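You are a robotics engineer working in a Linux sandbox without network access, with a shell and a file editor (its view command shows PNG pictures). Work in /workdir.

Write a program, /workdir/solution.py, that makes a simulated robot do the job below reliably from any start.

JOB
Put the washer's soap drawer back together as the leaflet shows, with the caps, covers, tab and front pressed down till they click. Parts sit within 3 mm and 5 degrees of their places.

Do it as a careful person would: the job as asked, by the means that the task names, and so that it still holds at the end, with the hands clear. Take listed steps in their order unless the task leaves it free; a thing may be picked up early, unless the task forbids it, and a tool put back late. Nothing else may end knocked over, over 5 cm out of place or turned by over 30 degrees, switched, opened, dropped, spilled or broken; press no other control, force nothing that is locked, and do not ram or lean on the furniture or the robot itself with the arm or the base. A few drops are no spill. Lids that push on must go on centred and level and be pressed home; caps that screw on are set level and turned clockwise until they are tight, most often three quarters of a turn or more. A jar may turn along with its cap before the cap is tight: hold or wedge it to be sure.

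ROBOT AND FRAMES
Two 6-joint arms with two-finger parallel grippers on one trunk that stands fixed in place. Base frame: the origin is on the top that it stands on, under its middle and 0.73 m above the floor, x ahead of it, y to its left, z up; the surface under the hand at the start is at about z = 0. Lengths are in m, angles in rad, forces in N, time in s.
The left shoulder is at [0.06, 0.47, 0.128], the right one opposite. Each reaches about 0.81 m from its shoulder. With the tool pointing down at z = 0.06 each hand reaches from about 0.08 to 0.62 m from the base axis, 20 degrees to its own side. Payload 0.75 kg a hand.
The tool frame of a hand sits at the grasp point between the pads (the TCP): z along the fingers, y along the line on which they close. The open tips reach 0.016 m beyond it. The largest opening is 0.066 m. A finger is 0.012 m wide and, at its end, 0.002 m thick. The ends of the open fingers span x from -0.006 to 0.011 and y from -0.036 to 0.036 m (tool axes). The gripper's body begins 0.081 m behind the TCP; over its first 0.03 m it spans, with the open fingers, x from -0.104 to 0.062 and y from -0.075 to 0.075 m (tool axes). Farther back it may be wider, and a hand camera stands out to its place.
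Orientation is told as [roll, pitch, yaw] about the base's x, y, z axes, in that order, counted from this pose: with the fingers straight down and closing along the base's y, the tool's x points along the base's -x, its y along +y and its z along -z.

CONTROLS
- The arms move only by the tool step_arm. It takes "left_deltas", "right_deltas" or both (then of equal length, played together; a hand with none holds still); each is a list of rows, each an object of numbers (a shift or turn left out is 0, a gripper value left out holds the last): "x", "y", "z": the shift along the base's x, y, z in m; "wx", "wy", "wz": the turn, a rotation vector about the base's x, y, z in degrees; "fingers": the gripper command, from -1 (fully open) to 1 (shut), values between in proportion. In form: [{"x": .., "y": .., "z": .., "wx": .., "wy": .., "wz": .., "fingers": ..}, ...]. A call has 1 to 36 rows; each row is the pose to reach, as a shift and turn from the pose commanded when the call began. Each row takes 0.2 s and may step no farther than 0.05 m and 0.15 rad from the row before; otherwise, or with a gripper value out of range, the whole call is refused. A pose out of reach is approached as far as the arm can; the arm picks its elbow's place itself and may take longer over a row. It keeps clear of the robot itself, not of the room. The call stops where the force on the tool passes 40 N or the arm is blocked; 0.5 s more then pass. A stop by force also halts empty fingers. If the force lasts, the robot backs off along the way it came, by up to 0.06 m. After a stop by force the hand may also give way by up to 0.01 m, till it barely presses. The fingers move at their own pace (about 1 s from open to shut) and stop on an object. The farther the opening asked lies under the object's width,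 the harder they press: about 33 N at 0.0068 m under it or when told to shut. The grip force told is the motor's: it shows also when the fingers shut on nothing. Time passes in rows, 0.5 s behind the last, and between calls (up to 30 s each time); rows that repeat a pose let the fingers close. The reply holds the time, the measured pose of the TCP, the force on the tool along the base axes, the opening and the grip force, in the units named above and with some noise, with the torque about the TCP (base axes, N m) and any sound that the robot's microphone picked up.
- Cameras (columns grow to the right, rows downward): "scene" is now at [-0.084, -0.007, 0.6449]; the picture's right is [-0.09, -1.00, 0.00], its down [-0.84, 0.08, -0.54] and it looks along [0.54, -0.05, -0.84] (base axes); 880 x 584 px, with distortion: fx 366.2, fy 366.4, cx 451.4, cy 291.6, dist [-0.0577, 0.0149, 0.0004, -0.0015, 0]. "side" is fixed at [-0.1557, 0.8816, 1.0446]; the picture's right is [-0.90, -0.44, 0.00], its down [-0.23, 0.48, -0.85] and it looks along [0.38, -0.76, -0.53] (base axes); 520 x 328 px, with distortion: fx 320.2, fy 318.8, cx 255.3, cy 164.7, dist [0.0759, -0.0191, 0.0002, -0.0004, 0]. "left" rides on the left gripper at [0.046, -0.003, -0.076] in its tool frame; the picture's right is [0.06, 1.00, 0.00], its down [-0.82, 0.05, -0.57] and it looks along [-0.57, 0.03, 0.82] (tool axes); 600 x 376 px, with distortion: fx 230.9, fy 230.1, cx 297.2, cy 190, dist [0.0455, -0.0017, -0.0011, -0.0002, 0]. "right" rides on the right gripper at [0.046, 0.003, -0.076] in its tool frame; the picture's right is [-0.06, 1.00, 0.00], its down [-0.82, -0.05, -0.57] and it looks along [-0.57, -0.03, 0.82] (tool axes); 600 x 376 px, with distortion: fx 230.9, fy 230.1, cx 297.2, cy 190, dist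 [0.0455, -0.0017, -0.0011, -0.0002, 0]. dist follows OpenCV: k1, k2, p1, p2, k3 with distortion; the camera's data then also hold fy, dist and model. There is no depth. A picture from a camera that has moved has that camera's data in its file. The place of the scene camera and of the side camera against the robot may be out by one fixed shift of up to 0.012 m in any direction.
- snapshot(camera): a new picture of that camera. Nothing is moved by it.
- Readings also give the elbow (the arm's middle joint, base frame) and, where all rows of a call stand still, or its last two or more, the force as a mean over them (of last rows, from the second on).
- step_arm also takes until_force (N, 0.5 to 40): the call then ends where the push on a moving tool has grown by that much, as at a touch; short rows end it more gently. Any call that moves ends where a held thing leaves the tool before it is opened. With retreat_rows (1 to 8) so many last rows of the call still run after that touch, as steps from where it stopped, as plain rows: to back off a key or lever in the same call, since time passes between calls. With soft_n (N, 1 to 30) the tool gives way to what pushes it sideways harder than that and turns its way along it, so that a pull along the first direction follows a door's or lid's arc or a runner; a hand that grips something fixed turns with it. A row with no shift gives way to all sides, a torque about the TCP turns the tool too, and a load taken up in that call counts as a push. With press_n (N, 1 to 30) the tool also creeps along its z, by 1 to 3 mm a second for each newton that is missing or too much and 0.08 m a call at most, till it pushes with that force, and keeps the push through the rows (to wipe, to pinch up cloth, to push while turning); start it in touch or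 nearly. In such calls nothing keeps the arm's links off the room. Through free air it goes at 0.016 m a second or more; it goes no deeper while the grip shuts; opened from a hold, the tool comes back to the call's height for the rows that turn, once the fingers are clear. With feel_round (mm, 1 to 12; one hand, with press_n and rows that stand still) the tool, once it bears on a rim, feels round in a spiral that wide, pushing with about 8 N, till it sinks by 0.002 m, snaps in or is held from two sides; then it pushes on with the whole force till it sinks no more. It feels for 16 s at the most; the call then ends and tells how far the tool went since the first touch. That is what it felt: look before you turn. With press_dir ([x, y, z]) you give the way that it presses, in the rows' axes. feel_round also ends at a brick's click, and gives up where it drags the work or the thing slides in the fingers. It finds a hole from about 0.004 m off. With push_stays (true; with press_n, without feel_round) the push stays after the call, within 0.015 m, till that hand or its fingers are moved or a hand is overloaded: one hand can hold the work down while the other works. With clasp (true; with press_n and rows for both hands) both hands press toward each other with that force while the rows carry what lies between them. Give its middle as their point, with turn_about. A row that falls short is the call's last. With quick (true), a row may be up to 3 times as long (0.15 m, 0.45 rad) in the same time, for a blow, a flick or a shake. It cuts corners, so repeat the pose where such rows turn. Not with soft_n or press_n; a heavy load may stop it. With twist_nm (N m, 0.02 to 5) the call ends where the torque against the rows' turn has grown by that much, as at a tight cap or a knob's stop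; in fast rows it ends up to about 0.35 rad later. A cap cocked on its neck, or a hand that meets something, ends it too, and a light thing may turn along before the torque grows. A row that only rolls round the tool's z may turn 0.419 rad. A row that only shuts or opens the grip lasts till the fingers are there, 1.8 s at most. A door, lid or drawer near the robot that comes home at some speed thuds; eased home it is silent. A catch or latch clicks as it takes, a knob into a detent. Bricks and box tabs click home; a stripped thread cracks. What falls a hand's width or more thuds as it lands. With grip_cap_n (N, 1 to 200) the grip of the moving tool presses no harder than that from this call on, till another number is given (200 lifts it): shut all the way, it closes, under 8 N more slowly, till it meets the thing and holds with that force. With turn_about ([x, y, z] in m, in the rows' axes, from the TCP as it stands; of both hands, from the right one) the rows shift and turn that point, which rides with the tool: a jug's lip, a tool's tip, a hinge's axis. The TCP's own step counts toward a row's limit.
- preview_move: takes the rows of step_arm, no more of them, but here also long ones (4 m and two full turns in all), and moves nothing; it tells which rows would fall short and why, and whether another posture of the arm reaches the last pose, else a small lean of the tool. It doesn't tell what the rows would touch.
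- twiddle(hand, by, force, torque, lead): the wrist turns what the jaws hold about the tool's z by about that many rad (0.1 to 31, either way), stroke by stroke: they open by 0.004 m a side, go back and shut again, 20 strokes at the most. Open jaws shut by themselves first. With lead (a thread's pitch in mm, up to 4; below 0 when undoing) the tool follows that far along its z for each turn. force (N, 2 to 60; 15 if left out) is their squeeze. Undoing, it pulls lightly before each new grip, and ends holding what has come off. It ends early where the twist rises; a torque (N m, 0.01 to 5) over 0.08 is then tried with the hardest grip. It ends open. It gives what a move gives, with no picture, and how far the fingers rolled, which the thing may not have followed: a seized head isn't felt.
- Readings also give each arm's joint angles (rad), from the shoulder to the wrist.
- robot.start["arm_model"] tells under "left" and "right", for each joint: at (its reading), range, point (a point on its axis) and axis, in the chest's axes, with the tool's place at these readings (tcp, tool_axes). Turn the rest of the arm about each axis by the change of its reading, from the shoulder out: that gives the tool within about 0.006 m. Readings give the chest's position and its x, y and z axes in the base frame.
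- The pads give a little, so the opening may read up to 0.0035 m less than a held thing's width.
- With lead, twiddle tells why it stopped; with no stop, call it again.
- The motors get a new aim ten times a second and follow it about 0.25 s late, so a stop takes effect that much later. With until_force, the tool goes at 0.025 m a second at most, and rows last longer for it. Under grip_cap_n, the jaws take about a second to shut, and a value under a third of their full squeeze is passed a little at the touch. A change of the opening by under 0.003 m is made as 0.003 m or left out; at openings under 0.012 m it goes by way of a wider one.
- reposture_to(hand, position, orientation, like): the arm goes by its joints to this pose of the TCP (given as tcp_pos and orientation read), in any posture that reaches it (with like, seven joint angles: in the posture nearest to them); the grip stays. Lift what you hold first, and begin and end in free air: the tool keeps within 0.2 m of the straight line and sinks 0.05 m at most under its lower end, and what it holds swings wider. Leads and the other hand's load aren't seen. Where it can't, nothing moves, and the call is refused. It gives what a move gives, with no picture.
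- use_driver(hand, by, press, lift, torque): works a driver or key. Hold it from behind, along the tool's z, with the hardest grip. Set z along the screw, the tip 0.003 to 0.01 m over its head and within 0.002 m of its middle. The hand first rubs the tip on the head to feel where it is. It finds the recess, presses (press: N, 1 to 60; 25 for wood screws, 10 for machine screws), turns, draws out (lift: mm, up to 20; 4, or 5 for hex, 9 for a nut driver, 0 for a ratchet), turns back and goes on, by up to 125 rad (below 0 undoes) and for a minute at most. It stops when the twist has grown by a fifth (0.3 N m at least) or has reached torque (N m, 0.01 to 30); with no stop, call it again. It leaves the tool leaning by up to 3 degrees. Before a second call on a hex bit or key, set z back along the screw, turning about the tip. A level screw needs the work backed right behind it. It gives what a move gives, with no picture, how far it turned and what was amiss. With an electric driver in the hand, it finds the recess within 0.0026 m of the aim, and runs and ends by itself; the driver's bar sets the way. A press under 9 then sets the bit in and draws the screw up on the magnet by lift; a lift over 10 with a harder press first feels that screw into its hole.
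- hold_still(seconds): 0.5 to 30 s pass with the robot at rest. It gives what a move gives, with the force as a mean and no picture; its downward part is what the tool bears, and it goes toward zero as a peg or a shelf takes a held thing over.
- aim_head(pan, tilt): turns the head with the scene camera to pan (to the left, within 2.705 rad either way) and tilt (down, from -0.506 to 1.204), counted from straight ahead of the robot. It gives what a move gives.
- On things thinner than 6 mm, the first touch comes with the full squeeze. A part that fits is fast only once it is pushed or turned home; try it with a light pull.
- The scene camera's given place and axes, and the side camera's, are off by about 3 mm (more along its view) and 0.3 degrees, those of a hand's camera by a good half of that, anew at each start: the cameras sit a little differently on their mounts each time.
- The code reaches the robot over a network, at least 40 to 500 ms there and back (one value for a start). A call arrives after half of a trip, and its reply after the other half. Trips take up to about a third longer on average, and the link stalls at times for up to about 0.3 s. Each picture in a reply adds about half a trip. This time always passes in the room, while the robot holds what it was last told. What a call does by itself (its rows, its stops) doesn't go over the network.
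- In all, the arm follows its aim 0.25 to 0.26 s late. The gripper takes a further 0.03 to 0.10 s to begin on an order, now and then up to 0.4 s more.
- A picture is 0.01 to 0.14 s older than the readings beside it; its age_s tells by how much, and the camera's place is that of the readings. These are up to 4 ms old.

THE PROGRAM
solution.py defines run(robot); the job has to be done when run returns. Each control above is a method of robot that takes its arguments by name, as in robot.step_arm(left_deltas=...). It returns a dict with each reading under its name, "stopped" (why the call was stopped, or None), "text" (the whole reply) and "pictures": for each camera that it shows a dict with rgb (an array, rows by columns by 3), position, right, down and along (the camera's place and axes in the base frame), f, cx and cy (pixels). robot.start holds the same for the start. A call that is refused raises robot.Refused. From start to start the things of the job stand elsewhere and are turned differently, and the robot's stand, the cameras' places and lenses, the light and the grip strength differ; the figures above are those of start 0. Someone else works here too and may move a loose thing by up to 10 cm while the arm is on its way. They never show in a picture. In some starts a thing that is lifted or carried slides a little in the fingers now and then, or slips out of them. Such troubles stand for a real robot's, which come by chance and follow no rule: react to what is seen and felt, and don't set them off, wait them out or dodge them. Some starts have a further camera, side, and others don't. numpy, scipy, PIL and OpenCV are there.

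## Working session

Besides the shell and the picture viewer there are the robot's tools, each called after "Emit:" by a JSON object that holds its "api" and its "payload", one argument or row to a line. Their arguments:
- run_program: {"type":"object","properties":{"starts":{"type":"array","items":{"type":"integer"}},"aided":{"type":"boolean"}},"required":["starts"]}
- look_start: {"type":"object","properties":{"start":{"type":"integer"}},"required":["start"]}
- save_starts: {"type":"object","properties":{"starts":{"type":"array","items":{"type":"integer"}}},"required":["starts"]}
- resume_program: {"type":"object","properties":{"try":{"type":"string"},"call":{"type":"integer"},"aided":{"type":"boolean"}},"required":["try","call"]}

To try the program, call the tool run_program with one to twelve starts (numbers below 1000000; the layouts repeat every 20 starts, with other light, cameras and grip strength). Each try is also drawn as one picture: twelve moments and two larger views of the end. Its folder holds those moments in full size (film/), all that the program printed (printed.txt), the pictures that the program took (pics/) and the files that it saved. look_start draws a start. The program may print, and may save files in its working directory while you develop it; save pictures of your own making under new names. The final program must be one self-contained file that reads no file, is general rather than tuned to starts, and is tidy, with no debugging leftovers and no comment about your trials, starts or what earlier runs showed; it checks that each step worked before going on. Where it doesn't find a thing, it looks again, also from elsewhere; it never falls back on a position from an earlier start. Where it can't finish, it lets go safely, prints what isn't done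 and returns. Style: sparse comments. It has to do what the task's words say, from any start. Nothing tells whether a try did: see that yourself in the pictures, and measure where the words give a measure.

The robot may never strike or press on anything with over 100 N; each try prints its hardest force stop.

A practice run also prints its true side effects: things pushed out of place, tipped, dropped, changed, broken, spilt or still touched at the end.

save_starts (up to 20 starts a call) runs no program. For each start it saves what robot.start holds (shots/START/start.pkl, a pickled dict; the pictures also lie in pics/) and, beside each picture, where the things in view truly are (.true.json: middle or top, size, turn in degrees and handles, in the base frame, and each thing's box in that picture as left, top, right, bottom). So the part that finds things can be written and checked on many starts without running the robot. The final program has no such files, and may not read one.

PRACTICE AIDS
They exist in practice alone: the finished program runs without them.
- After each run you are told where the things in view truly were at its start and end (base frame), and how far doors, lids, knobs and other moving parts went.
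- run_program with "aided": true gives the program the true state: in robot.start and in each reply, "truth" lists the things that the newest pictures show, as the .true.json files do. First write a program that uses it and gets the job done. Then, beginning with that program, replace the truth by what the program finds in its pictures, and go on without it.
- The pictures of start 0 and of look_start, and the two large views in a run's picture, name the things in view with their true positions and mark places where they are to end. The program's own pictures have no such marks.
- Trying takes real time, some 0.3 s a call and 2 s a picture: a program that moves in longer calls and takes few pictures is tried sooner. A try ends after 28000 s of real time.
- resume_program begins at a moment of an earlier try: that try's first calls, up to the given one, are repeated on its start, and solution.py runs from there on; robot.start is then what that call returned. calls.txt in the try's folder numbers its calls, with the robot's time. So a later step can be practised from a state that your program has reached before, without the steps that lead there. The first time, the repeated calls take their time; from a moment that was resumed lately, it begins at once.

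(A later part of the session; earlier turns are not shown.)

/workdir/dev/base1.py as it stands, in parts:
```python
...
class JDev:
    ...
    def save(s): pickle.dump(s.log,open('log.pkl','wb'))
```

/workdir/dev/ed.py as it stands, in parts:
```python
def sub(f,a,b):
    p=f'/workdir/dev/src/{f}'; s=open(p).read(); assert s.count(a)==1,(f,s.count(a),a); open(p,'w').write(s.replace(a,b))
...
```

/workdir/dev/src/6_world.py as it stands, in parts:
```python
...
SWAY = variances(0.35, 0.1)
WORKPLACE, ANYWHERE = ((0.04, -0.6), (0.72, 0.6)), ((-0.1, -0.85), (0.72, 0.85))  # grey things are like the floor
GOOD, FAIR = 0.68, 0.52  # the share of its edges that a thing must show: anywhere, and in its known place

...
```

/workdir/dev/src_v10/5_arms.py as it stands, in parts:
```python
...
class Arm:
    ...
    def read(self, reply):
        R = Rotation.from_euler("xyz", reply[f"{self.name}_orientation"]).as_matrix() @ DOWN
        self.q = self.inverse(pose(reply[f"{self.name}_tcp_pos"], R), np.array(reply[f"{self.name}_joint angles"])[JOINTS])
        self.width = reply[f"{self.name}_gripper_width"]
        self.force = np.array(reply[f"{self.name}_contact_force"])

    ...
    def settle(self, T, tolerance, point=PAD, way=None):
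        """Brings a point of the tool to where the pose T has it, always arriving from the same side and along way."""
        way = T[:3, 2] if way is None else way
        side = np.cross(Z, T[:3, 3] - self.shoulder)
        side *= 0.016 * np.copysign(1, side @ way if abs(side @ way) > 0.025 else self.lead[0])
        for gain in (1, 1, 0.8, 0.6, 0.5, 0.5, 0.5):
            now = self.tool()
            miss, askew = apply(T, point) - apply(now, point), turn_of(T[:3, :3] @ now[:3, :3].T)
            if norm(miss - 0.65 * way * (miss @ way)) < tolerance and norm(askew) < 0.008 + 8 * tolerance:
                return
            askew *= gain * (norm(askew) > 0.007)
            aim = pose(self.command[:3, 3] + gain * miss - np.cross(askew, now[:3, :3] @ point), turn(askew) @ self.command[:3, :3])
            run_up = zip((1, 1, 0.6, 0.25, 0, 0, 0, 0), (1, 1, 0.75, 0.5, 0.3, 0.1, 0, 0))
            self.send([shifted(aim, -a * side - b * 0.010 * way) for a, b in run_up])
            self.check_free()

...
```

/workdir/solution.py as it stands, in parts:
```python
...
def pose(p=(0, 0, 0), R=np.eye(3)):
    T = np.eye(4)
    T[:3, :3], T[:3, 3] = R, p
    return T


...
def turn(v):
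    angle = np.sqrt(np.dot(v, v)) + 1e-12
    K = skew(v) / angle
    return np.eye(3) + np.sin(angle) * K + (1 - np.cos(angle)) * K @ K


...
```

```bash
cd /workdir; cat > /tmp/e6.py <<'E'
exec(open('/workdir/dev/ed.py').read())
sub('6_world.py','''WORKPLACE, ANYWHERE = ((0.04, -0.6), (0.72, 0.6)), ((-0.1, -0.85), (0.72, 0.85))  # grey things are like the floor
''','''WORKPLACE = (0.04, -0.6), (0.72, 0.6)  # corners; farther out the floor could pass for a grey thing
ANYWHERE = (-0.1, -0.85), (0.72, 0.85)
''')
sub('5_arms.py','''            aim = pose(self.command[:3, 3] + gain * miss - np.cross(askew, now[:3, :3] @ point), turn(askew) @ self.command[:3, :3])
''','''            shift = gain * miss - np.cross(askew, now[:3, :3] @ point)
            aim = pose(self.command[:3, 3] + shift, turn(askew) @ self.command[:3, :3])
''')
E
python3 /tmp/e6.py; cp -r dev/src dev/src_v11; dev/build.sh final; cp solution.py dev/final_v11.py; grep -n -i "truth\|debug\|open(\|pickle\|trial" solution.py; awk 'length>130' solution.py | wc -l; tail -5 solution.py
```

```text
1850 ../solution.py
0
        print(f"Not fitted: {', '.join(undone)}." if undone else "The soap drawer is together.")


def run(robot):
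    Job(robot).run()
```

Emit:
{"api": "run_program", "payload": {
  "starts": [120,121,122,123,124,125,126,127,128,129]
}}

```text
start 120: the program ran to its end; ended at 1072 s after 580 calls; force stops 0; side effects: none; picture: runs/036_start120/film.png
truly, at the start (base frame, m): soap drawer tub middle [0.375, -0.065, 0.029], turned -90.0 degrees; flow gate middle [0.393, -0.38, 0.044], turned -90.0 degrees; flow gate middle [0.346, -0.38, 0.044], turned -90.0 degrees; liquid soap cup middle [0.325, -0.265, 0.045], turned -90.0 degrees; long siphon cap middle [0.287, 0.251, 0.029], turned -88.0 degrees; bleach cover middle [0.429, 0.263, 0.021], turned -80.0 degrees; long siphon cap middle [0.289, 0.191, 0.029], turned -88.0 degrees; softener cover middle [0.403, 0.147, 0.021], turned -88.0 degrees; short siphon cap middle [0.291, 0.131, 0.026], turned -88.0 degrees; release tab middle [0.288, -0.38, 0.024], turned -90.0 degrees; drawer front panel middle [0.539, -0.375, 0.013], turned -91.0 degrees; small drying mat middle [0.367, 0.194, 0.004], turned -88.0 degrees; ribbed drying mat middle [0.37, -0.325, 0.012], turned -90.0 degrees; soap drawer leaflet middle [0.616, -0.023, 0.133], turned -93.0 degrees
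truly, at the end (base frame, m): soap drawer tub middle [0.378, -0.067, 0.029], turned -90.0 degrees; flow gate middle [0.436, -0.007, 0.04], turned -90.0 degrees; flow gate middle [0.459, -0.127, 0.04], turned -90.0 degrees; liquid soap cup middle [0.325, -0.007, 0.041], turned -90.0 degrees; bleach cover middle [0.326, -0.067, 0.064], turned -90.0 degrees; long siphon cap middle [0.349, -0.067, 0.027], turned -124.0 degrees; softener cover middle [0.34, -0.127, 0.064], turned -90.0 degrees; short siphon cap middle [0.313, -0.007, 0.028], turned -92.0 degrees; release tab middle [0.446, -0.067, 0.055], turned -90.0 degrees; drawer front panel middle [0.258, -0.067, 0.043], turned -90.0 degrees; ribbed drying mat middle [0.36, -0.331, 0.012], turned -91.0 degrees; small drying mat middle [0.367, 0.194, 0.004], turned -88.0 degrees
The soap drawer is together.

start 121: the program ran to its end; ended at 1018 s after 538 calls; force stops 0; side effects: none; picture: runs/036_start121/film.png
truly, at the start (base frame, m): soap drawer tub middle [0.375, -0.065, 0.029], turned -90.0 degrees; flow gate middle [0.395, -0.368, 0.044], turned -81.0 degrees; flow gate middle [0.348, -0.375, 0.044], turned -81.0 degrees; liquid soap cup middle [0.31, -0.264, 0.045], turned -81.0 degrees; long siphon cap middle [0.292, 0.245, 0.029], turned -90.0 degrees; bleach cover middle [0.405, 0.233, 0.021], turned -90.0 degrees; long siphon cap middle [0.292, 0.185, 0.029], turned -90.0 degrees; softener cover middle [0.405, 0.137, 0.021], turned -90.0 degrees; short siphon cap middle [0.292, 0.125, 0.026], turned -90.0 degrees; release tab middle [0.291, -0.384, 0.024], turned -81.0 degrees; drawer front panel middle [0.447, -0.305, 0.049], turned -81.0 degrees; ribbed drying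 mat middle [0.364, -0.317, 0.012], turned -81.0 degrees; soap drawer leaflet middle [0.618, -0.099, 0.133], turned -93.0 degrees; small drying mat middle [0.37, 0.185, 0.004], turned -90.0 degrees
truly, at the end (base frame, m): soap drawer tub middle [0.377, -0.072, 0.029], turned -90.0 degrees; flow gate middle [0.458, -0.133, 0.04], turned -90.0 degrees; flow gate middle [0.435, -0.012, 0.04], turned -90.0 degrees; liquid soap cup middle [0.325, -0.012, 0.041], turned -90.0 degrees; long siphon cap middle [0.377, -0.132, 0.027], turned -154.0 degrees; bleach cover middle [0.325, -0.072, 0.064], turned -90.0 degrees; long siphon cap middle [0.348, -0.072, 0.027], turned -122.0 degrees; softener cover middle [0.339, -0.132, 0.064], turned -90.0 degrees; short siphon cap middle [0.313, -0.012, 0.028], turned -93.0 degrees; release tab middle [0.445, -0.072, 0.055], turned -90.0 degrees; drawer front panel middle [0.257, -0.071, 0.043], turned -90.0 degrees; ribbed drying mat middle [0.337, -0.326, 0.012], turned -83.0 degrees; small drying mat middle [0.37, 0.185, 0.004], turned -90.0 degrees
The soap drawer is together.

start 122: the program ran to its end; ended at 924 s after 516 calls; force stops 0; side effects: none; picture: runs/036_start122/film.png
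truly, at the start (base frame, m): soap drawer tub middle [0.375, -0.065, 0.029], turned -90.0 degrees; flow gate middle [0.393, -0.38, 0.044], turned -90.0 degrees; flow gate middle [0.346, -0.38, 0.044], turned -90.0 degrees; liquid soap cup middle [0.325, -0.265, 0.045], turned -90.0 degrees; long siphon cap middle [0.292, 0.245, 0.029], turned -90.0 degrees; bleach cover middle [0.405, 0.233, 0.021], turned -90.0 degrees; long siphon cap middle [0.292, 0.185, 0.029], turned -90.0 degrees; softener cover middle [0.405, 0.137, 0.021], turned -90.0 degrees; short siphon cap middle [0.292, 0.125, 0.026], turned -90.0 degrees; release tab middle [0.288, -0.38, 0.024], turned -90.0 degrees; drawer front panel middle [0.454, -0.325, 0.049], turned -90.0 degrees; small drying mat middle [0.37, 0.185, 0.004], turned -90.0 degrees; ribbed drying mat middle [0.37, -0.325, 0.012], turned -90.0 degrees; soap drawer leaflet middle [0.619, -0.005, 0.133], turned -94.0 degrees
truly, at the end (base frame, m): soap drawer tub middle [0.378, -0.067, 0.029], turned -91.0 degrees; flow gate middle [0.458, -0.129, 0.04], turned -91.0 degrees; flow gate middle [0.437, -0.007, 0.04], turned -91.0 degrees; liquid soap cup middle [0.326, -0.006, 0.041], turned -91.0 degrees; long siphon cap middle [0.378, -0.128, 0.027], turned -159.0 degrees; bleach cover middle [0.325, -0.067, 0.064], turned -91.0 degrees; long siphon cap middle [0.348, -0.067, 0.027], turned -142.0 degrees; softener cover middle [0.34, -0.127, 0.064], turned -91.0 degrees; short siphon cap middle [0.314, -0.006, 0.028], turned -91.0 degrees; release tab middle [0.445, -0.068, 0.055], turned -90.0 degrees; drawer front panel middle [0.257, -0.066, 0.043], turned -90.0 degrees; ribbed drying mat middle [0.355, -0.329, 0.012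], turned -91.0 degrees; small drying mat middle [0.37, 0.185, 0.004], turned -90.0 degrees
The soap drawer is together.

start 123: the program ran to its end; ended at 1045 s after 538 calls; force stops 0; side effects: none; picture: runs/036_start123/film.png
truly, at the start (base frame, m): soap drawer tub middle [0.375, -0.065, 0.029], turned -90.0 degrees; flow gate middle [0.394, -0.38, 0.044], turned -91.0 degrees; flow gate middle [0.347, -0.379, 0.044], turned -91.0 degrees; liquid soap cup middle [0.327, -0.264, 0.045], turned -91.0 degrees; long siphon cap middle [0.287, 0.238, 0.029], turned -88.0 degrees; bleach cover middle [0.4, 0.231, 0.021], turned -88.0 degrees; long siphon cap middle [0.289, 0.178, 0.029], turned -88.0 degrees; softener cover middle [0.404, 0.135, 0.021], turned -88.0 degrees; short siphon cap middle [0.292, 0.118, 0.026], turned -88.0 degrees; release tab middle [0.289, -0.379, 0.024], turned -91.0 degrees; drawer front panel middle [0.456, -0.325, 0.049], turned -91.0 degrees; small drying mat middle [0.367, 0.181, 0.004], turned -88.0 degrees; ribbed drying mat middle [0.371, -0.325, 0.012], turned -91.0 degrees; soap drawer leaflet middle [0.629, -0.081, 0.133], turned -93.0 degrees
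truly, at the end (base frame, m): soap drawer tub middle [0.378, -0.068, 0.029], turned -90.0 degrees; flow gate middle [0.459, -0.128, 0.04], turned -89.0 degrees; flow gate middle [0.436, -0.007, 0.04], turned -90.0 degrees; liquid soap cup middle [0.326, -0.008, 0.041], turned -90.0 degrees; long siphon cap middle [0.349, -0.068, 0.027], turned -138.0 degrees; bleach cover middle [0.326, -0.068, 0.064], turned -90.0 degrees; long siphon cap middle [0.379, -0.128, 0.027], turned -153.0 degrees; softener cover middle [0.341, -0.128, 0.064], turned -90.0 degrees; short siphon cap middle [0.314, -0.008, 0.028], turned -82.0 degrees; release tab middle [0.446, -0.067, 0.055], turned -89.0 degrees; drawer front panel middle [0.258, -0.068, 0.043], turned -90.0 degrees; ribbed drying mat middle [0.357, -0.329, 0.012], turned -91.0 degrees; drying rod middle [0.375, 0.409, -0.141], turned 0.0 degrees; small drying mat middle [0.367, 0.181, 0.004], turned -88.0 degrees
The soap drawer is together.

start 124: the program ran to its end; ended at 1325 s after 602 calls; force stops 0; side effects: none; picture: runs/036_start124/film.png
truly, at the start (base frame, m): soap drawer tub middle [0.375, -0.065, 0.029], turned -90.0 degrees; flow gate middle [0.393, -0.38, 0.044], turned -90.0 degrees; flow gate middle [0.346, -0.38, 0.044], turned -90.0 degrees; liquid soap cup middle [0.325, -0.265, 0.045], turned -90.0 degrees; long siphon cap middle [0.301, 0.234, 0.018], turned -16.0 degrees; bleach cover middle [0.405, 0.233, 0.021], turned -90.0 degrees; long siphon cap middle [0.292, 0.185, 0.029], turned -90.0 degrees; softener cover middle [0.405, 0.137, 0.021], turned -90.0 degrees; short siphon cap middle [0.292, 0.125, 0.026], turned -90.0 degrees; release tab middle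 [0.288, -0.38, 0.024], turned -90.0 degrees; drawer front panel middle [0.455, -0.325, 0.049], turned -90.0 degrees; small drying mat middle [0.37, 0.185, 0.004], turned -90.0 degrees; ribbed drying mat middle [0.37, -0.325, 0.012], turned -90.0 degrees; soap drawer leaflet middle [0.627, -0.089, 0.133], turned -87.0 degrees
truly, at the end (base frame, m): soap drawer tub middle [0.379, -0.069, 0.029], turned -90.0 degrees; flow gate middle [0.459, -0.13, 0.04], turned -90.0 degrees; flow gate middle [0.438, -0.009, 0.04], turned -91.0 degrees; liquid soap cup middle [0.327, -0.009, 0.041], turned -90.0 degrees; long siphon cap middle [0.379, -0.13, 0.027], turned -10.0 degrees; bleach cover middle [0.327, -0.069, 0.064], turned -90.0 degrees; long siphon cap middle [0.35, -0.069, 0.027], turned -129.0 degrees; softener cover middle [0.341, -0.129, 0.064], turned -90.0 degrees; short siphon cap middle [0.315, -0.009, 0.028], turned -91.0 degrees; release tab middle [0.447, -0.07, 0.055], turned -90.0 degrees; drawer front panel middle [0.259, -0.068, 0.043], turned -90.0 degrees; ribbed drying mat middle [0.349, -0.33, 0.012], turned -92.0 degrees; small drying mat middle [0.37, 0.185, 0.004], turned -90.0 degrees
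The soap drawer is together.

start 125: the program ran to its end; ended at 998 s after 414 calls; force stops 0; side effects: none; picture: runs/036_start125/film.png
truly, at the start (base frame, m): soap drawer tub middle [0.325, -0.065, 0.029], turned -90.0 degrees; flow gate middle [0.345, -0.369, 0.044], turned -83.0 degrees; flow gate middle [0.298, -0.374, 0.044], turned -83.0 degrees; liquid soap cup middle [0.263, -0.263, 0.045], turned -83.0 degrees; long siphon cap middle [0.242, 0.246, 0.029], turned -92.0 degrees; bleach cover middle [0.354, 0.231, 0.021], turned -92.0 degrees; long siphon cap middle [0.24, 0.186, 0.029], turned -92.0 degrees; softener cover middle [0.352, 0.135, 0.021], turned -92.0 degrees; short siphon cap middle [0.238, 0.126, 0.026], turned -92.0 degrees; release tab middle [0.24, -0.381, 0.024], turned -83.0 degrees; drawer front panel middle [0.426, -0.328, 0.049], turned -84.0 degrees; small drying mat middle [0.318, 0.184, 0.004], turned -92.0 degrees; ribbed drying mat middle [0.315, -0.317, 0.012], turned -83.0 degrees; soap drawer leaflet middle [0.571, -0.095, 0.133], turned -87.0 degrees
truly, at the end (base frame, m): soap drawer tub middle [0.328, -0.067, 0.029], turned -90.0 degrees; flow gate middle [0.416, -0.276, 0.014], turned -146.0 degrees; flow gate middle [0.169, 0.06, 0.005], turned -173.0 degrees; liquid soap cup middle [0.254, -0.265, 0.045], turned -85.0 degrees; long siphon cap middle [0.299, -0.067, 0.027], turned -141.0 degrees; bleach cover middle [0.276, -0.067, 0.064], turned -89.0 degrees; long siphon cap middle [0.329, -0.127, 0.027], turned -144.0 degrees; softener cover middle [0.291, -0.128, 0.064], turned -90.0 degrees; short siphon cap middle [0.239, 0.126, 0.026], turned -91.0 degrees; release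 tab middle [0.226, -0.383, 0.024], turned -85.0 degrees; drawer front panel middle [0.131, -0.231, 0.041], turned -90.0 degrees; ribbed drying mat middle [0.303, -0.321, 0.012], turned -85.0 degrees; small drying mat middle [0.318, 0.184, 0.004], turned -91.0 degrees
Stopped: no hand can bring the right gate from where it is to its place.
Not fitted: right gate, left gate, liquid cup, release tab, short cap, front panel.

start 126: the program ran to its end; ended at 934 s after 488 calls; force stops 0; side effects: none; picture: runs/036_start126/film.png
truly, at the start (base frame, m): soap drawer tub middle [0.375, -0.065, 0.029], turned -90.0 degrees; flow gate middle [0.398, -0.375, 0.044], turned -86.0 degrees; flow gate middle [0.351, -0.378, 0.044], turned -86.0 degrees; liquid soap cup middle [0.323, -0.265, 0.045], turned -86.0 degrees; long siphon cap middle [0.29, 0.241, 0.029], turned -92.0 degrees; bleach cover middle [0.402, 0.226, 0.021], turned -92.0 degrees; long siphon cap middle [0.288, 0.181, 0.029], turned -92.0 degrees; softener cover middle [0.4, 0.13, 0.021], turned -92.0 degrees; short siphon cap middle [0.286, 0.121, 0.026], turned -92.0 degrees; release tab middle [0.293, -0.382, 0.024], turned -86.0 degrees; drawer front panel middle [0.456, -0.316, 0.049], turned -86.0 degrees; ribbed drying mat middle [0.371, -0.322, 0.012], turned -86.0 degrees; small drying mat middle [0.366, 0.179, 0.004], turned -92.0 degrees; soap drawer leaflet middle [0.636, -0.083, 0.133], turned -91.0 degrees
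truly, at the end (base frame, m): soap drawer tub middle [0.376, -0.069, 0.029], turned -90.0 degrees; flow gate middle [0.458, -0.129, 0.04], turned -90.0 degrees; flow gate middle [0.434, -0.009, 0.04], turned -91.0 degrees; liquid soap cup middle [0.324, -0.009, 0.041], turned -90.0 degrees; long siphon cap middle [0.347, -0.069, 0.027], turned -141.0 degrees; bleach cover middle [0.324, -0.069, 0.064], turned -90.0 degrees; long siphon cap middle [0.377, -0.13, 0.027], turned -159.0 degrees; softener cover middle [0.339, -0.129, 0.064], turned -90.0 degrees; short siphon cap middle [0.312, -0.009, 0.028], turned -94.0 degrees; release tab middle [0.444, -0.069, 0.055], turned -90.0 degrees; drawer front panel middle [0.256, -0.069, 0.043], turned -90.0 degrees; ribbed drying mat middle [0.353, -0.327, 0.012], turned -88.0 degrees; small drying mat middle [0.366, 0.179, 0.004], turned -92.0 degrees
The soap drawer is together.

start 127: the program ran to its end; ended at 985 s after 534 calls; force stops 0; side effects: none; picture: runs/036_start127/film.png
truly, at the start (base frame, m): soap drawer tub middle [0.375, -0.065, 0.029], turned -90.0 degrees; flow gate middle [0.393, -0.38, 0.044], turned -90.0 degrees; flow gate middle [0.346, -0.38, 0.044], turned -90.0 degrees; liquid soap cup middle [0.325, -0.265, 0.045], turned -90.0 degrees; long siphon cap middle [0.292, 0.245, 0.029], turned -90.0 degrees; bleach cover middle [0.405, 0.233, 0.021], turned -90.0 degrees; long siphon cap middle [0.292, 0.185, 0.029], turned -90.0 degrees; softener cover middle [0.405, 0.137, 0.021], turned -90.0 degrees; short siphon cap middle [0.292, 0.125, 0.026], turned -90.0 degrees; release tab middle [0.288, -0.38, 0.024], turned -90.0 degrees; drawer front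 panel middle [0.454, -0.325, 0.049], turned -90.0 degrees; ribbed drying mat middle [0.37, -0.325, 0.012], turned -90.0 degrees; small drying mat middle [0.37, 0.185, 0.004], turned -90.0 degrees; soap drawer leaflet middle [0.618, -0.081, 0.133], turned -91.0 degrees
truly, at the end (base frame, m): soap drawer tub middle [0.381, -0.068, 0.029], turned -89.0 degrees; flow gate middle [0.463, -0.127, 0.04], turned -89.0 degrees; flow gate middle [0.439, -0.006, 0.04], turned -89.0 degrees; liquid soap cup middle [0.328, -0.008, 0.041], turned -89.0 degrees; long siphon cap middle [0.352, -0.068, 0.027], turned -137.0 degrees; bleach cover middle [0.329, -0.068, 0.064], turned -89.0 degrees; long siphon cap middle [0.383, -0.128, 0.027], turned -157.0 degrees; softener cover middle [0.345, -0.128, 0.064], turned -89.0 degrees; short siphon cap middle [0.316, -0.009, 0.028], turned -82.0 degrees; release tab middle [0.449, -0.067, 0.055], turned -89.0 degrees; drawer front panel middle [0.261, -0.069, 0.043], turned -89.0 degrees; ribbed drying mat middle [0.351, -0.329, 0.012], turned -92.0 degrees; small drying mat middle [0.37, 0.185, 0.004], turned -90.0 degrees
The soap drawer is together.

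start 128: the program ran to its end; ended at 1108 s after 553 calls; force stops 0; side effects: none; picture: runs/036_start128/film.png
truly, at the start (base frame, m): soap drawer tub middle [0.375, -0.065, 0.029], turned -90.0 degrees; flow gate middle [0.393, -0.38, 0.044], turned -90.0 degrees; flow gate middle [0.346, -0.38, 0.044], turned -90.0 degrees; liquid soap cup middle [0.325, -0.265, 0.045], turned -90.0 degrees; long siphon cap middle [0.292, 0.245, 0.029], turned -90.0 degrees; bleach cover middle [0.405, 0.233, 0.021], turned -90.0 degrees; long siphon cap middle [0.292, 0.185, 0.029], turned -90.0 degrees; softener cover middle [0.405, 0.137, 0.021], turned -90.0 degrees; short siphon cap middle [0.292, 0.125, 0.026], turned -90.0 degrees; release tab middle [0.288, -0.38, 0.024], turned -90.0 degrees; drawer front panel middle [0.519, -0.277, 0.036], turned 105.0 degrees; small drying mat middle [0.37, 0.185, 0.004], turned -90.0 degrees; ribbed drying mat middle [0.37, -0.325, 0.012], turned -90.0 degrees; soap drawer leaflet middle [0.636, -0.065, 0.133], turned -90.0 degrees
truly, at the end (base frame, m): soap drawer tub middle [0.378, -0.071, 0.029], turned -90.0 degrees; flow gate middle [0.437, -0.011, 0.04], turned -90.0 degrees; flow gate middle [0.459, -0.132, 0.04], turned -90.0 degrees; liquid soap cup middle [0.327, -0.011, 0.041], turned -90.0 degrees; long siphon cap middle [0.349, -0.071, 0.027], turned -143.0 degrees; bleach cover middle [0.326, -0.071, 0.064], turned -90.0 degrees; long siphon cap middle [0.379, -0.131, 0.027], turned -155.0 degrees; softener cover middle [0.341, -0.131, 0.064], turned -90.0 degrees; short siphon cap middle [0.315, -0.011, 0.028], turned -85.0 degrees; release tab middle [0.446, -0.072,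 0.055], turned -90.0 degrees; drawer front panel middle [0.258, -0.07, 0.043], turned -90.0 degrees; ribbed drying mat middle [0.358, -0.328, 0.012], turned -91.0 degrees; small drying mat middle [0.37, 0.185, 0.004], turned -90.0 degrees
The soap drawer is together.

start 129: the program ran to its end; ended at 1023 s after 557 calls; force stops 0; side effects: none; picture: runs/036_start129/film.png
truly, at the start (base frame, m): soap drawer tub middle [0.375, -0.065, 0.029], turned -90.0 degrees; flow gate middle [0.393, -0.38, 0.044], turned -90.0 degrees; flow gate middle [0.346, -0.38, 0.044], turned -90.0 degrees; liquid soap cup middle [0.325, -0.265, 0.045], turned -90.0 degrees; long siphon cap middle [0.286, 0.239, 0.029], turned -90.0 degrees; bleach cover middle [0.399, 0.226, 0.021], turned -90.0 degrees; long siphon cap middle [0.286, 0.179, 0.029], turned -90.0 degrees; softener cover middle [0.399, 0.13, 0.021], turned -90.0 degrees; short siphon cap middle [0.285, 0.119, 0.026], turned -90.0 degrees; release tab middle [0.288, -0.38, 0.024], turned -90.0 degrees; drawer front panel middle [0.454, -0.325, 0.049], turned -90.0 degrees; small drying mat middle [0.364, 0.178, 0.004], turned -90.0 degrees; ribbed drying mat middle [0.37, -0.325, 0.012], turned -90.0 degrees; soap drawer leaflet middle [0.617, -0.008, 0.133], turned -91.0 degrees
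truly, at the end (base frame, m): soap drawer tub middle [0.378, -0.067, 0.029], turned -91.0 degrees; flow gate middle [0.436, -0.007, 0.04], turned -91.0 degrees; flow gate middle [0.458, -0.128, 0.04], turned -91.0 degrees; liquid soap cup middle [0.326, -0.006, 0.041], turned -91.0 degrees; long siphon cap middle [0.378, -0.127, 0.027], turned -143.0 degrees; bleach cover middle [0.326, -0.066, 0.064], turned -90.0 degrees; long siphon cap middle [0.349, -0.066, 0.027], turned -135.0 degrees; softener cover middle [0.34, -0.127, 0.064], turned -90.0 degrees; short siphon cap middle [0.314, -0.006, 0.028], turned -94.0 degrees; release tab middle [0.446, -0.067, 0.055], turned -90.0 degrees; drawer front panel middle [0.258, -0.065, 0.043], turned -91.0 degrees; ribbed drying mat middle [0.354, -0.328, 0.012], turned -91.0 degrees; small drying mat middle [0.364, 0.178, 0.004], turned -90.0 degrees
The soap drawer is together.
```

```bash
cd /workdir; cmp solution.py dev/final_v11.py && echo same; ls runs/036_start125 | head -30; cat runs/036_start125/printed.txt | tail -30; ls runs/036_start125/pics | tail -30
```

```text
same
calls.txt
film
film.png
pics
printed.txt
solution.py
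Stopped: no hand can bring the right gate from where it is to its place.
Not fitted: right gate, left gate, liquid cup, release tab, short cap, front panel.
429_left.json
429_left.png
431_left.json
431_left.png
433_scene.json
433_scene.png
435_left.json
435_left.png
437_scene.json
437_scene.png
439_left.json
439_left.png
441_scene.json
441_scene.png
443_left.json
443_left.png
445_right.json
445_right.png
448_right.json
448_right.png
450_right.json
450_right.png
453_scene.json
453_scene.png
455_right.json
455_right.png
457_scene.json
457_scene.png
459_right.json
459_right.png
```

View /workdir/runs/036_start125/film.png

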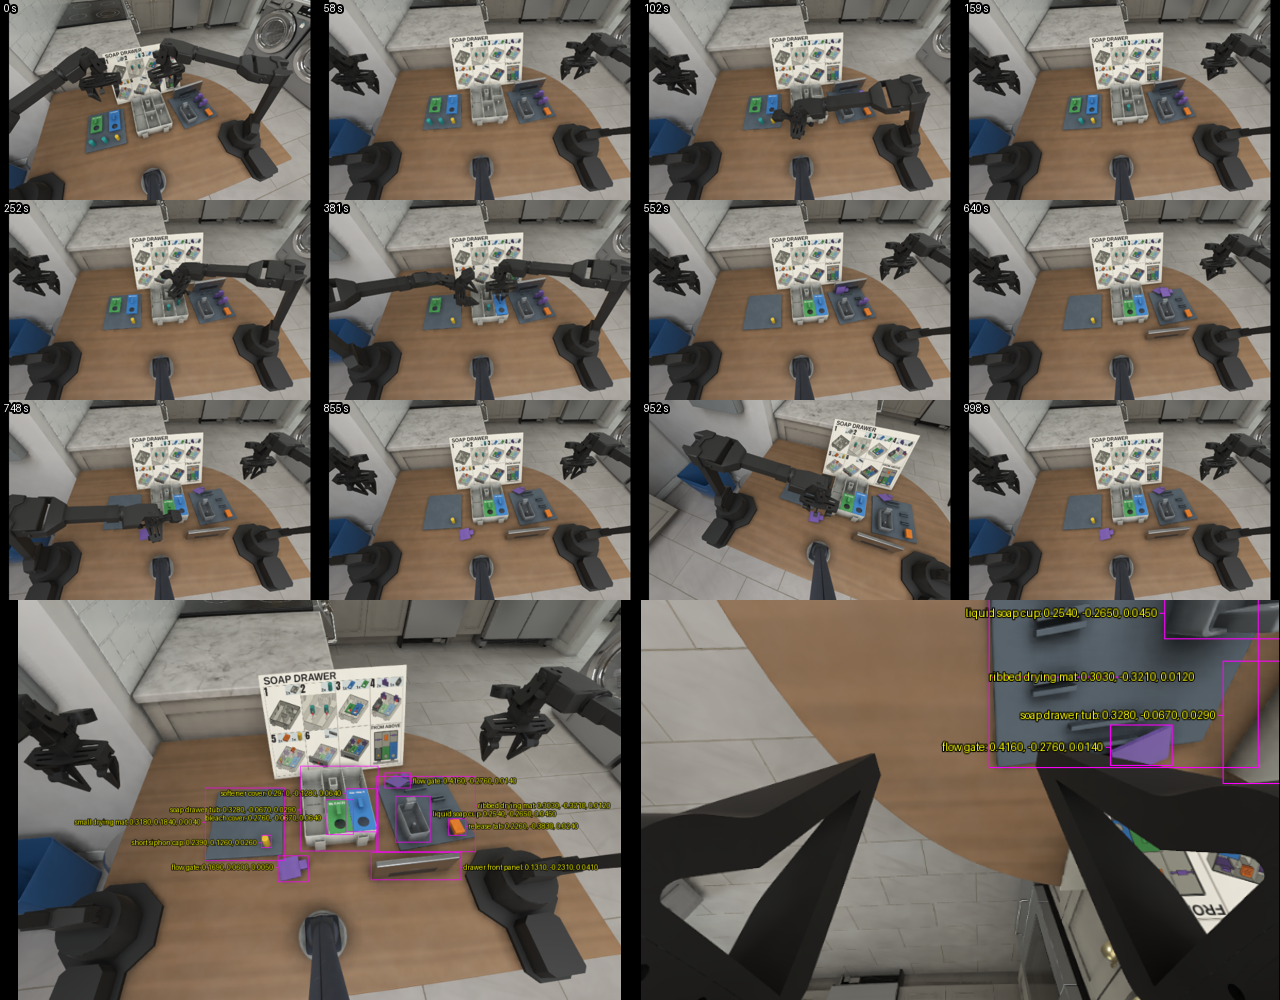

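```bash
cd /workdir; sed -n '255,470p' runs/036_start125/calls.txt | cut -c1-150 | head -230
```

```text
255 476.9 s snapshot
256 477.1 s snapshot
257 479.4 s step_arm
258 480.6 s step_arm
259 481.7 s step_arm
260 482.9 s step_arm
261 484.1 s step_arm
262 485.3 s step_arm
263 486.4 s step_arm
264 487.6 s step_arm
265 488.6 s step_arm
266 489.8 s step_arm
267 491.3 s step_arm
268 497.0 s step_arm
269 501.1 s step_arm
270 501.1 s snapshot
271 503.6 s step_arm
272 503.7 s snapshot
273 510.0 s step_arm
274 510.1 s snapshot
275 511.5 s step_arm
276 513.7 s step_arm
277 513.7 s snapshot
278 515.2 s step_arm
279 516.7 s step_arm
280 518.7 s step_arm
281 518.8 s snapshot
282 522.3 s step_arm
283 526.8 s step_arm
284 526.9 s snapshot
285 535.3 s step_arm
286 535.4 s snapshot
287 552.3 s step_arm
288 552.4 s snapshot
289 560.5 s step_arm
290 560.5 s snapshot
291 576.1 s step_arm
292 576.2 s snapshot
293 577.7 s step_arm
294 577.7 s snapshot
295 579.2 s step_arm
296 581.0 s step_arm
297 582.9 s step_arm
298 583.0 s snapshot
299 588.4 s step_arm
300 588.5 s snapshot
301 589.9 s step_arm
302 591.1 s step_arm
303 592.5 s step_arm
304 593.4 s step_arm
305 594.6 s step_arm
306 596.2 s step_arm
307 601.0 s step_arm
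308 601.0 s snapshot
309 603.9 s step_arm
310 604.0 s snapshot
311 620.9 s step_arm
312 620.9 s snapshot
313 622.6 s step_arm
314 624.8 s step_arm
315 624.8 s snapshot
316 626.4 s step_arm
317 628.6 s step_arm
318 630.0 s step_arm
319 632.0 s step_arm
320 632.0 s snapshot
321 635.5 s step_arm
322 639.9 s step_arm
323 639.9 s snapshot
324 648.9 s step_arm
325 649.0 s snapshot
326 670.7 s step_arm
327 670.8 s snapshot
328 672.2 s step_arm
329 674.4 s step_arm
330 676.5 s step_arm
331 678.7 s step_arm
332 680.9 s step_arm
333 680.9 s snapshot
334 682.6 s step_arm
335 684.8 s step_arm
336 686.9 s step_arm
337 688.5 s step_arm
338 690.6 s step_arm
339 690.7 s snapshot
340 698.3 s step_arm
341 698.4 s snapshot
342 699.6 s step_arm
343 700.7 s step_arm
344 701.7 s step_arm
345 702.9 s step_arm
346 704.5 s step_arm
347 710.5 s step_arm
348 710.5 s snapshot
349 716.8 s step_arm
350 716.8 s snapshot
351 733.3 s step_arm
352 733.3 s snapshot
353 748.5 s step_arm
354 748.5 s snapshot
355 753.5 s step_arm
356 753.6 s snapshot
357 764.2 s step_arm
358 764.3 s snapshot
359 782.5 s step_arm
360 782.5 s snapshot
361 787.2 s step_arm
362 787.2 s snapshot
363 798.0 s step_arm
364 798.0 s snapshot
365 815.6 s step_arm
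366 815.7 s snapshot
367 820.1 s step_arm
368 820.2 s snapshot
369 830.5 s step_arm
370 830.6 s snapshot
371 844.9 s step_arm
372 849.6 s step_arm
373 849.7 s snapshot
374 855.1 s step_arm
375 855.1 s snapshot
376 866.0 s step_arm
377 866.2 s snapshot
378 882.2 s step_arm
379 882.3 s snapshot
380 900.3 s step_arm
381 900.4 s snapshot
382 911.0 s step_arm
383 911.0 s snapshot
384 927.7 s step_arm
385 927.8 s snapshot
386 943.7 s step_arm
387 943.8 s snapshot
388 949.2 s step_arm
389 949.3 s snapshot
390 951.8 s aim_head
391 951.9 s snapshot
392 953.3 s step_arm
393 953.4 s snapshot
394 956.1 s aim_head
395 956.1 s snapshot
396 957.6 s step_arm
397 957.6 s snapshot
398 961.5 s step_arm
399 961.5 s snapshot
400 966.7 s step_arm
401 968.5 s step_arm
402 968.6 s snapshot
403 972.6 s step_arm
404 972.6 s snapshot
405 978.2 s step_arm
406 979.5 s aim_head
407 979.6 s snapshot
408 983.1 s step_arm
409 983.2 s snapshot
410 988.8 s step_arm
411 988.9 s snapshot
412 992.4 s step_arm
413 992.4 s snapshot
414 998.1 s step_arm
```

```bash
cd /workdir; ls runs/036_start125/pics | grep png | tr '\n' ' '; wc -l dev/src/*.py
```

```text
000_left.png 000_right.png 000_scene.png 000_side.png 005_scene.png 008_left.png 010_left.png 013_left.png 017_right.png 020_right.png 023_right.png 026_scene.png 028_left.png 031_left.png 033_left.png 035_left.png 040_left.png 043_left.png 054_right.png 059_right.png 064_right.png 068_left.png 069_right.png 073_left.png 074_right.png 102_scene.png 104_left.png 106_left.png 109_left.png 111_left.png 115_left.png 118_left.png 128_right.png 133_right.png 137_right.png 141_left.png 142_right.png 145_left.png 146_right.png 179_scene.png 181_left.png 183_left.png 189_left.png 194_left.png 197_left.png 206_right.png 210_right.png 215_right.png 219_left.png 220_right.png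 223_right.png 228_left.png 229_right.png 232_left.png 233_right.png 254_scene.png 256_left.png 258_left.png 262_left.png 268_left.png 270_left.png 279_right.png 282_right.png 287_right.png 290_left.png 291_right.png 295_left.png 296_right.png 310_scene.png 312_right.png 314_right.png 317_right.png 321_right.png 324_scene.png 326_right.png 328_scene.png 330_right.png 332_right.png 334_right.png 339_right.png 341_right.png 349_scene.png 351_right.png 353_right.png 356_right.png 361_right.png 365_scene.png 367_right.png 369_right.png 376_right.png 382_right.png 384_right.png 392_scene.png 394_left.png 396_left.png 399_left.png 401_scene.png 403_left.png 405_left.png 407_scene.png 409_left.png 411_left.png 413_scene.png 415_left.png 418_left.png 420_scene.png 422_left.png 424_left.png 427_scene.png 429_left.png 431_left.png 433_scene.png 435_left.png 437_scene.png 439_left.png 441_scene.png 443_left.png 445_right.png 448_right.png 450_right.png 453_scene.png 455_right.png 457_scene.png 459_right.png   108 dev/src/1_geometry.py
  150 dev/src/2_shapes.py
  284 dev/src/3_pictures.py
  115 dev/src/4_things.py
  314 dev/src/5_arms.py
  325 dev/src/6_world.py
  191 dev/src/7_plans.py
  363 dev/src/8_job.py
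 1850 total
```

```bash
cd /workdir; python3 - <<'E'
from PIL import Image, ImageDraw
import os
d='runs/036_start125/pics/'
names=['310_scene','312_right','314_right','317_right','321_right','324_scene','326_right','328_scene','330_right','332_right','334_right','339_right','341_right','349_scene','351_right','353_right','356_right','361_right','365_scene','367_right','369_right','376_right','382_right','384_right']
W,H=400,260
S=Image.new('RGB',(W*4,H*6))
for i,n in enumerate(names):
    im=Image.open(d+n+'.png').convert('RGB')
    if 'scene' in n:
        im=im.crop((380,140,720,400))
    im=im.resize((W,H))
    ImageDraw.Draw(im).text((3,3),n,fill='yellow')
    S.paste(im,((i%4)*W,(i//4)*H))
os.makedirs('v',exist_ok=True)
S.save('v/s125.png')
E
```

```text
(no output)
```

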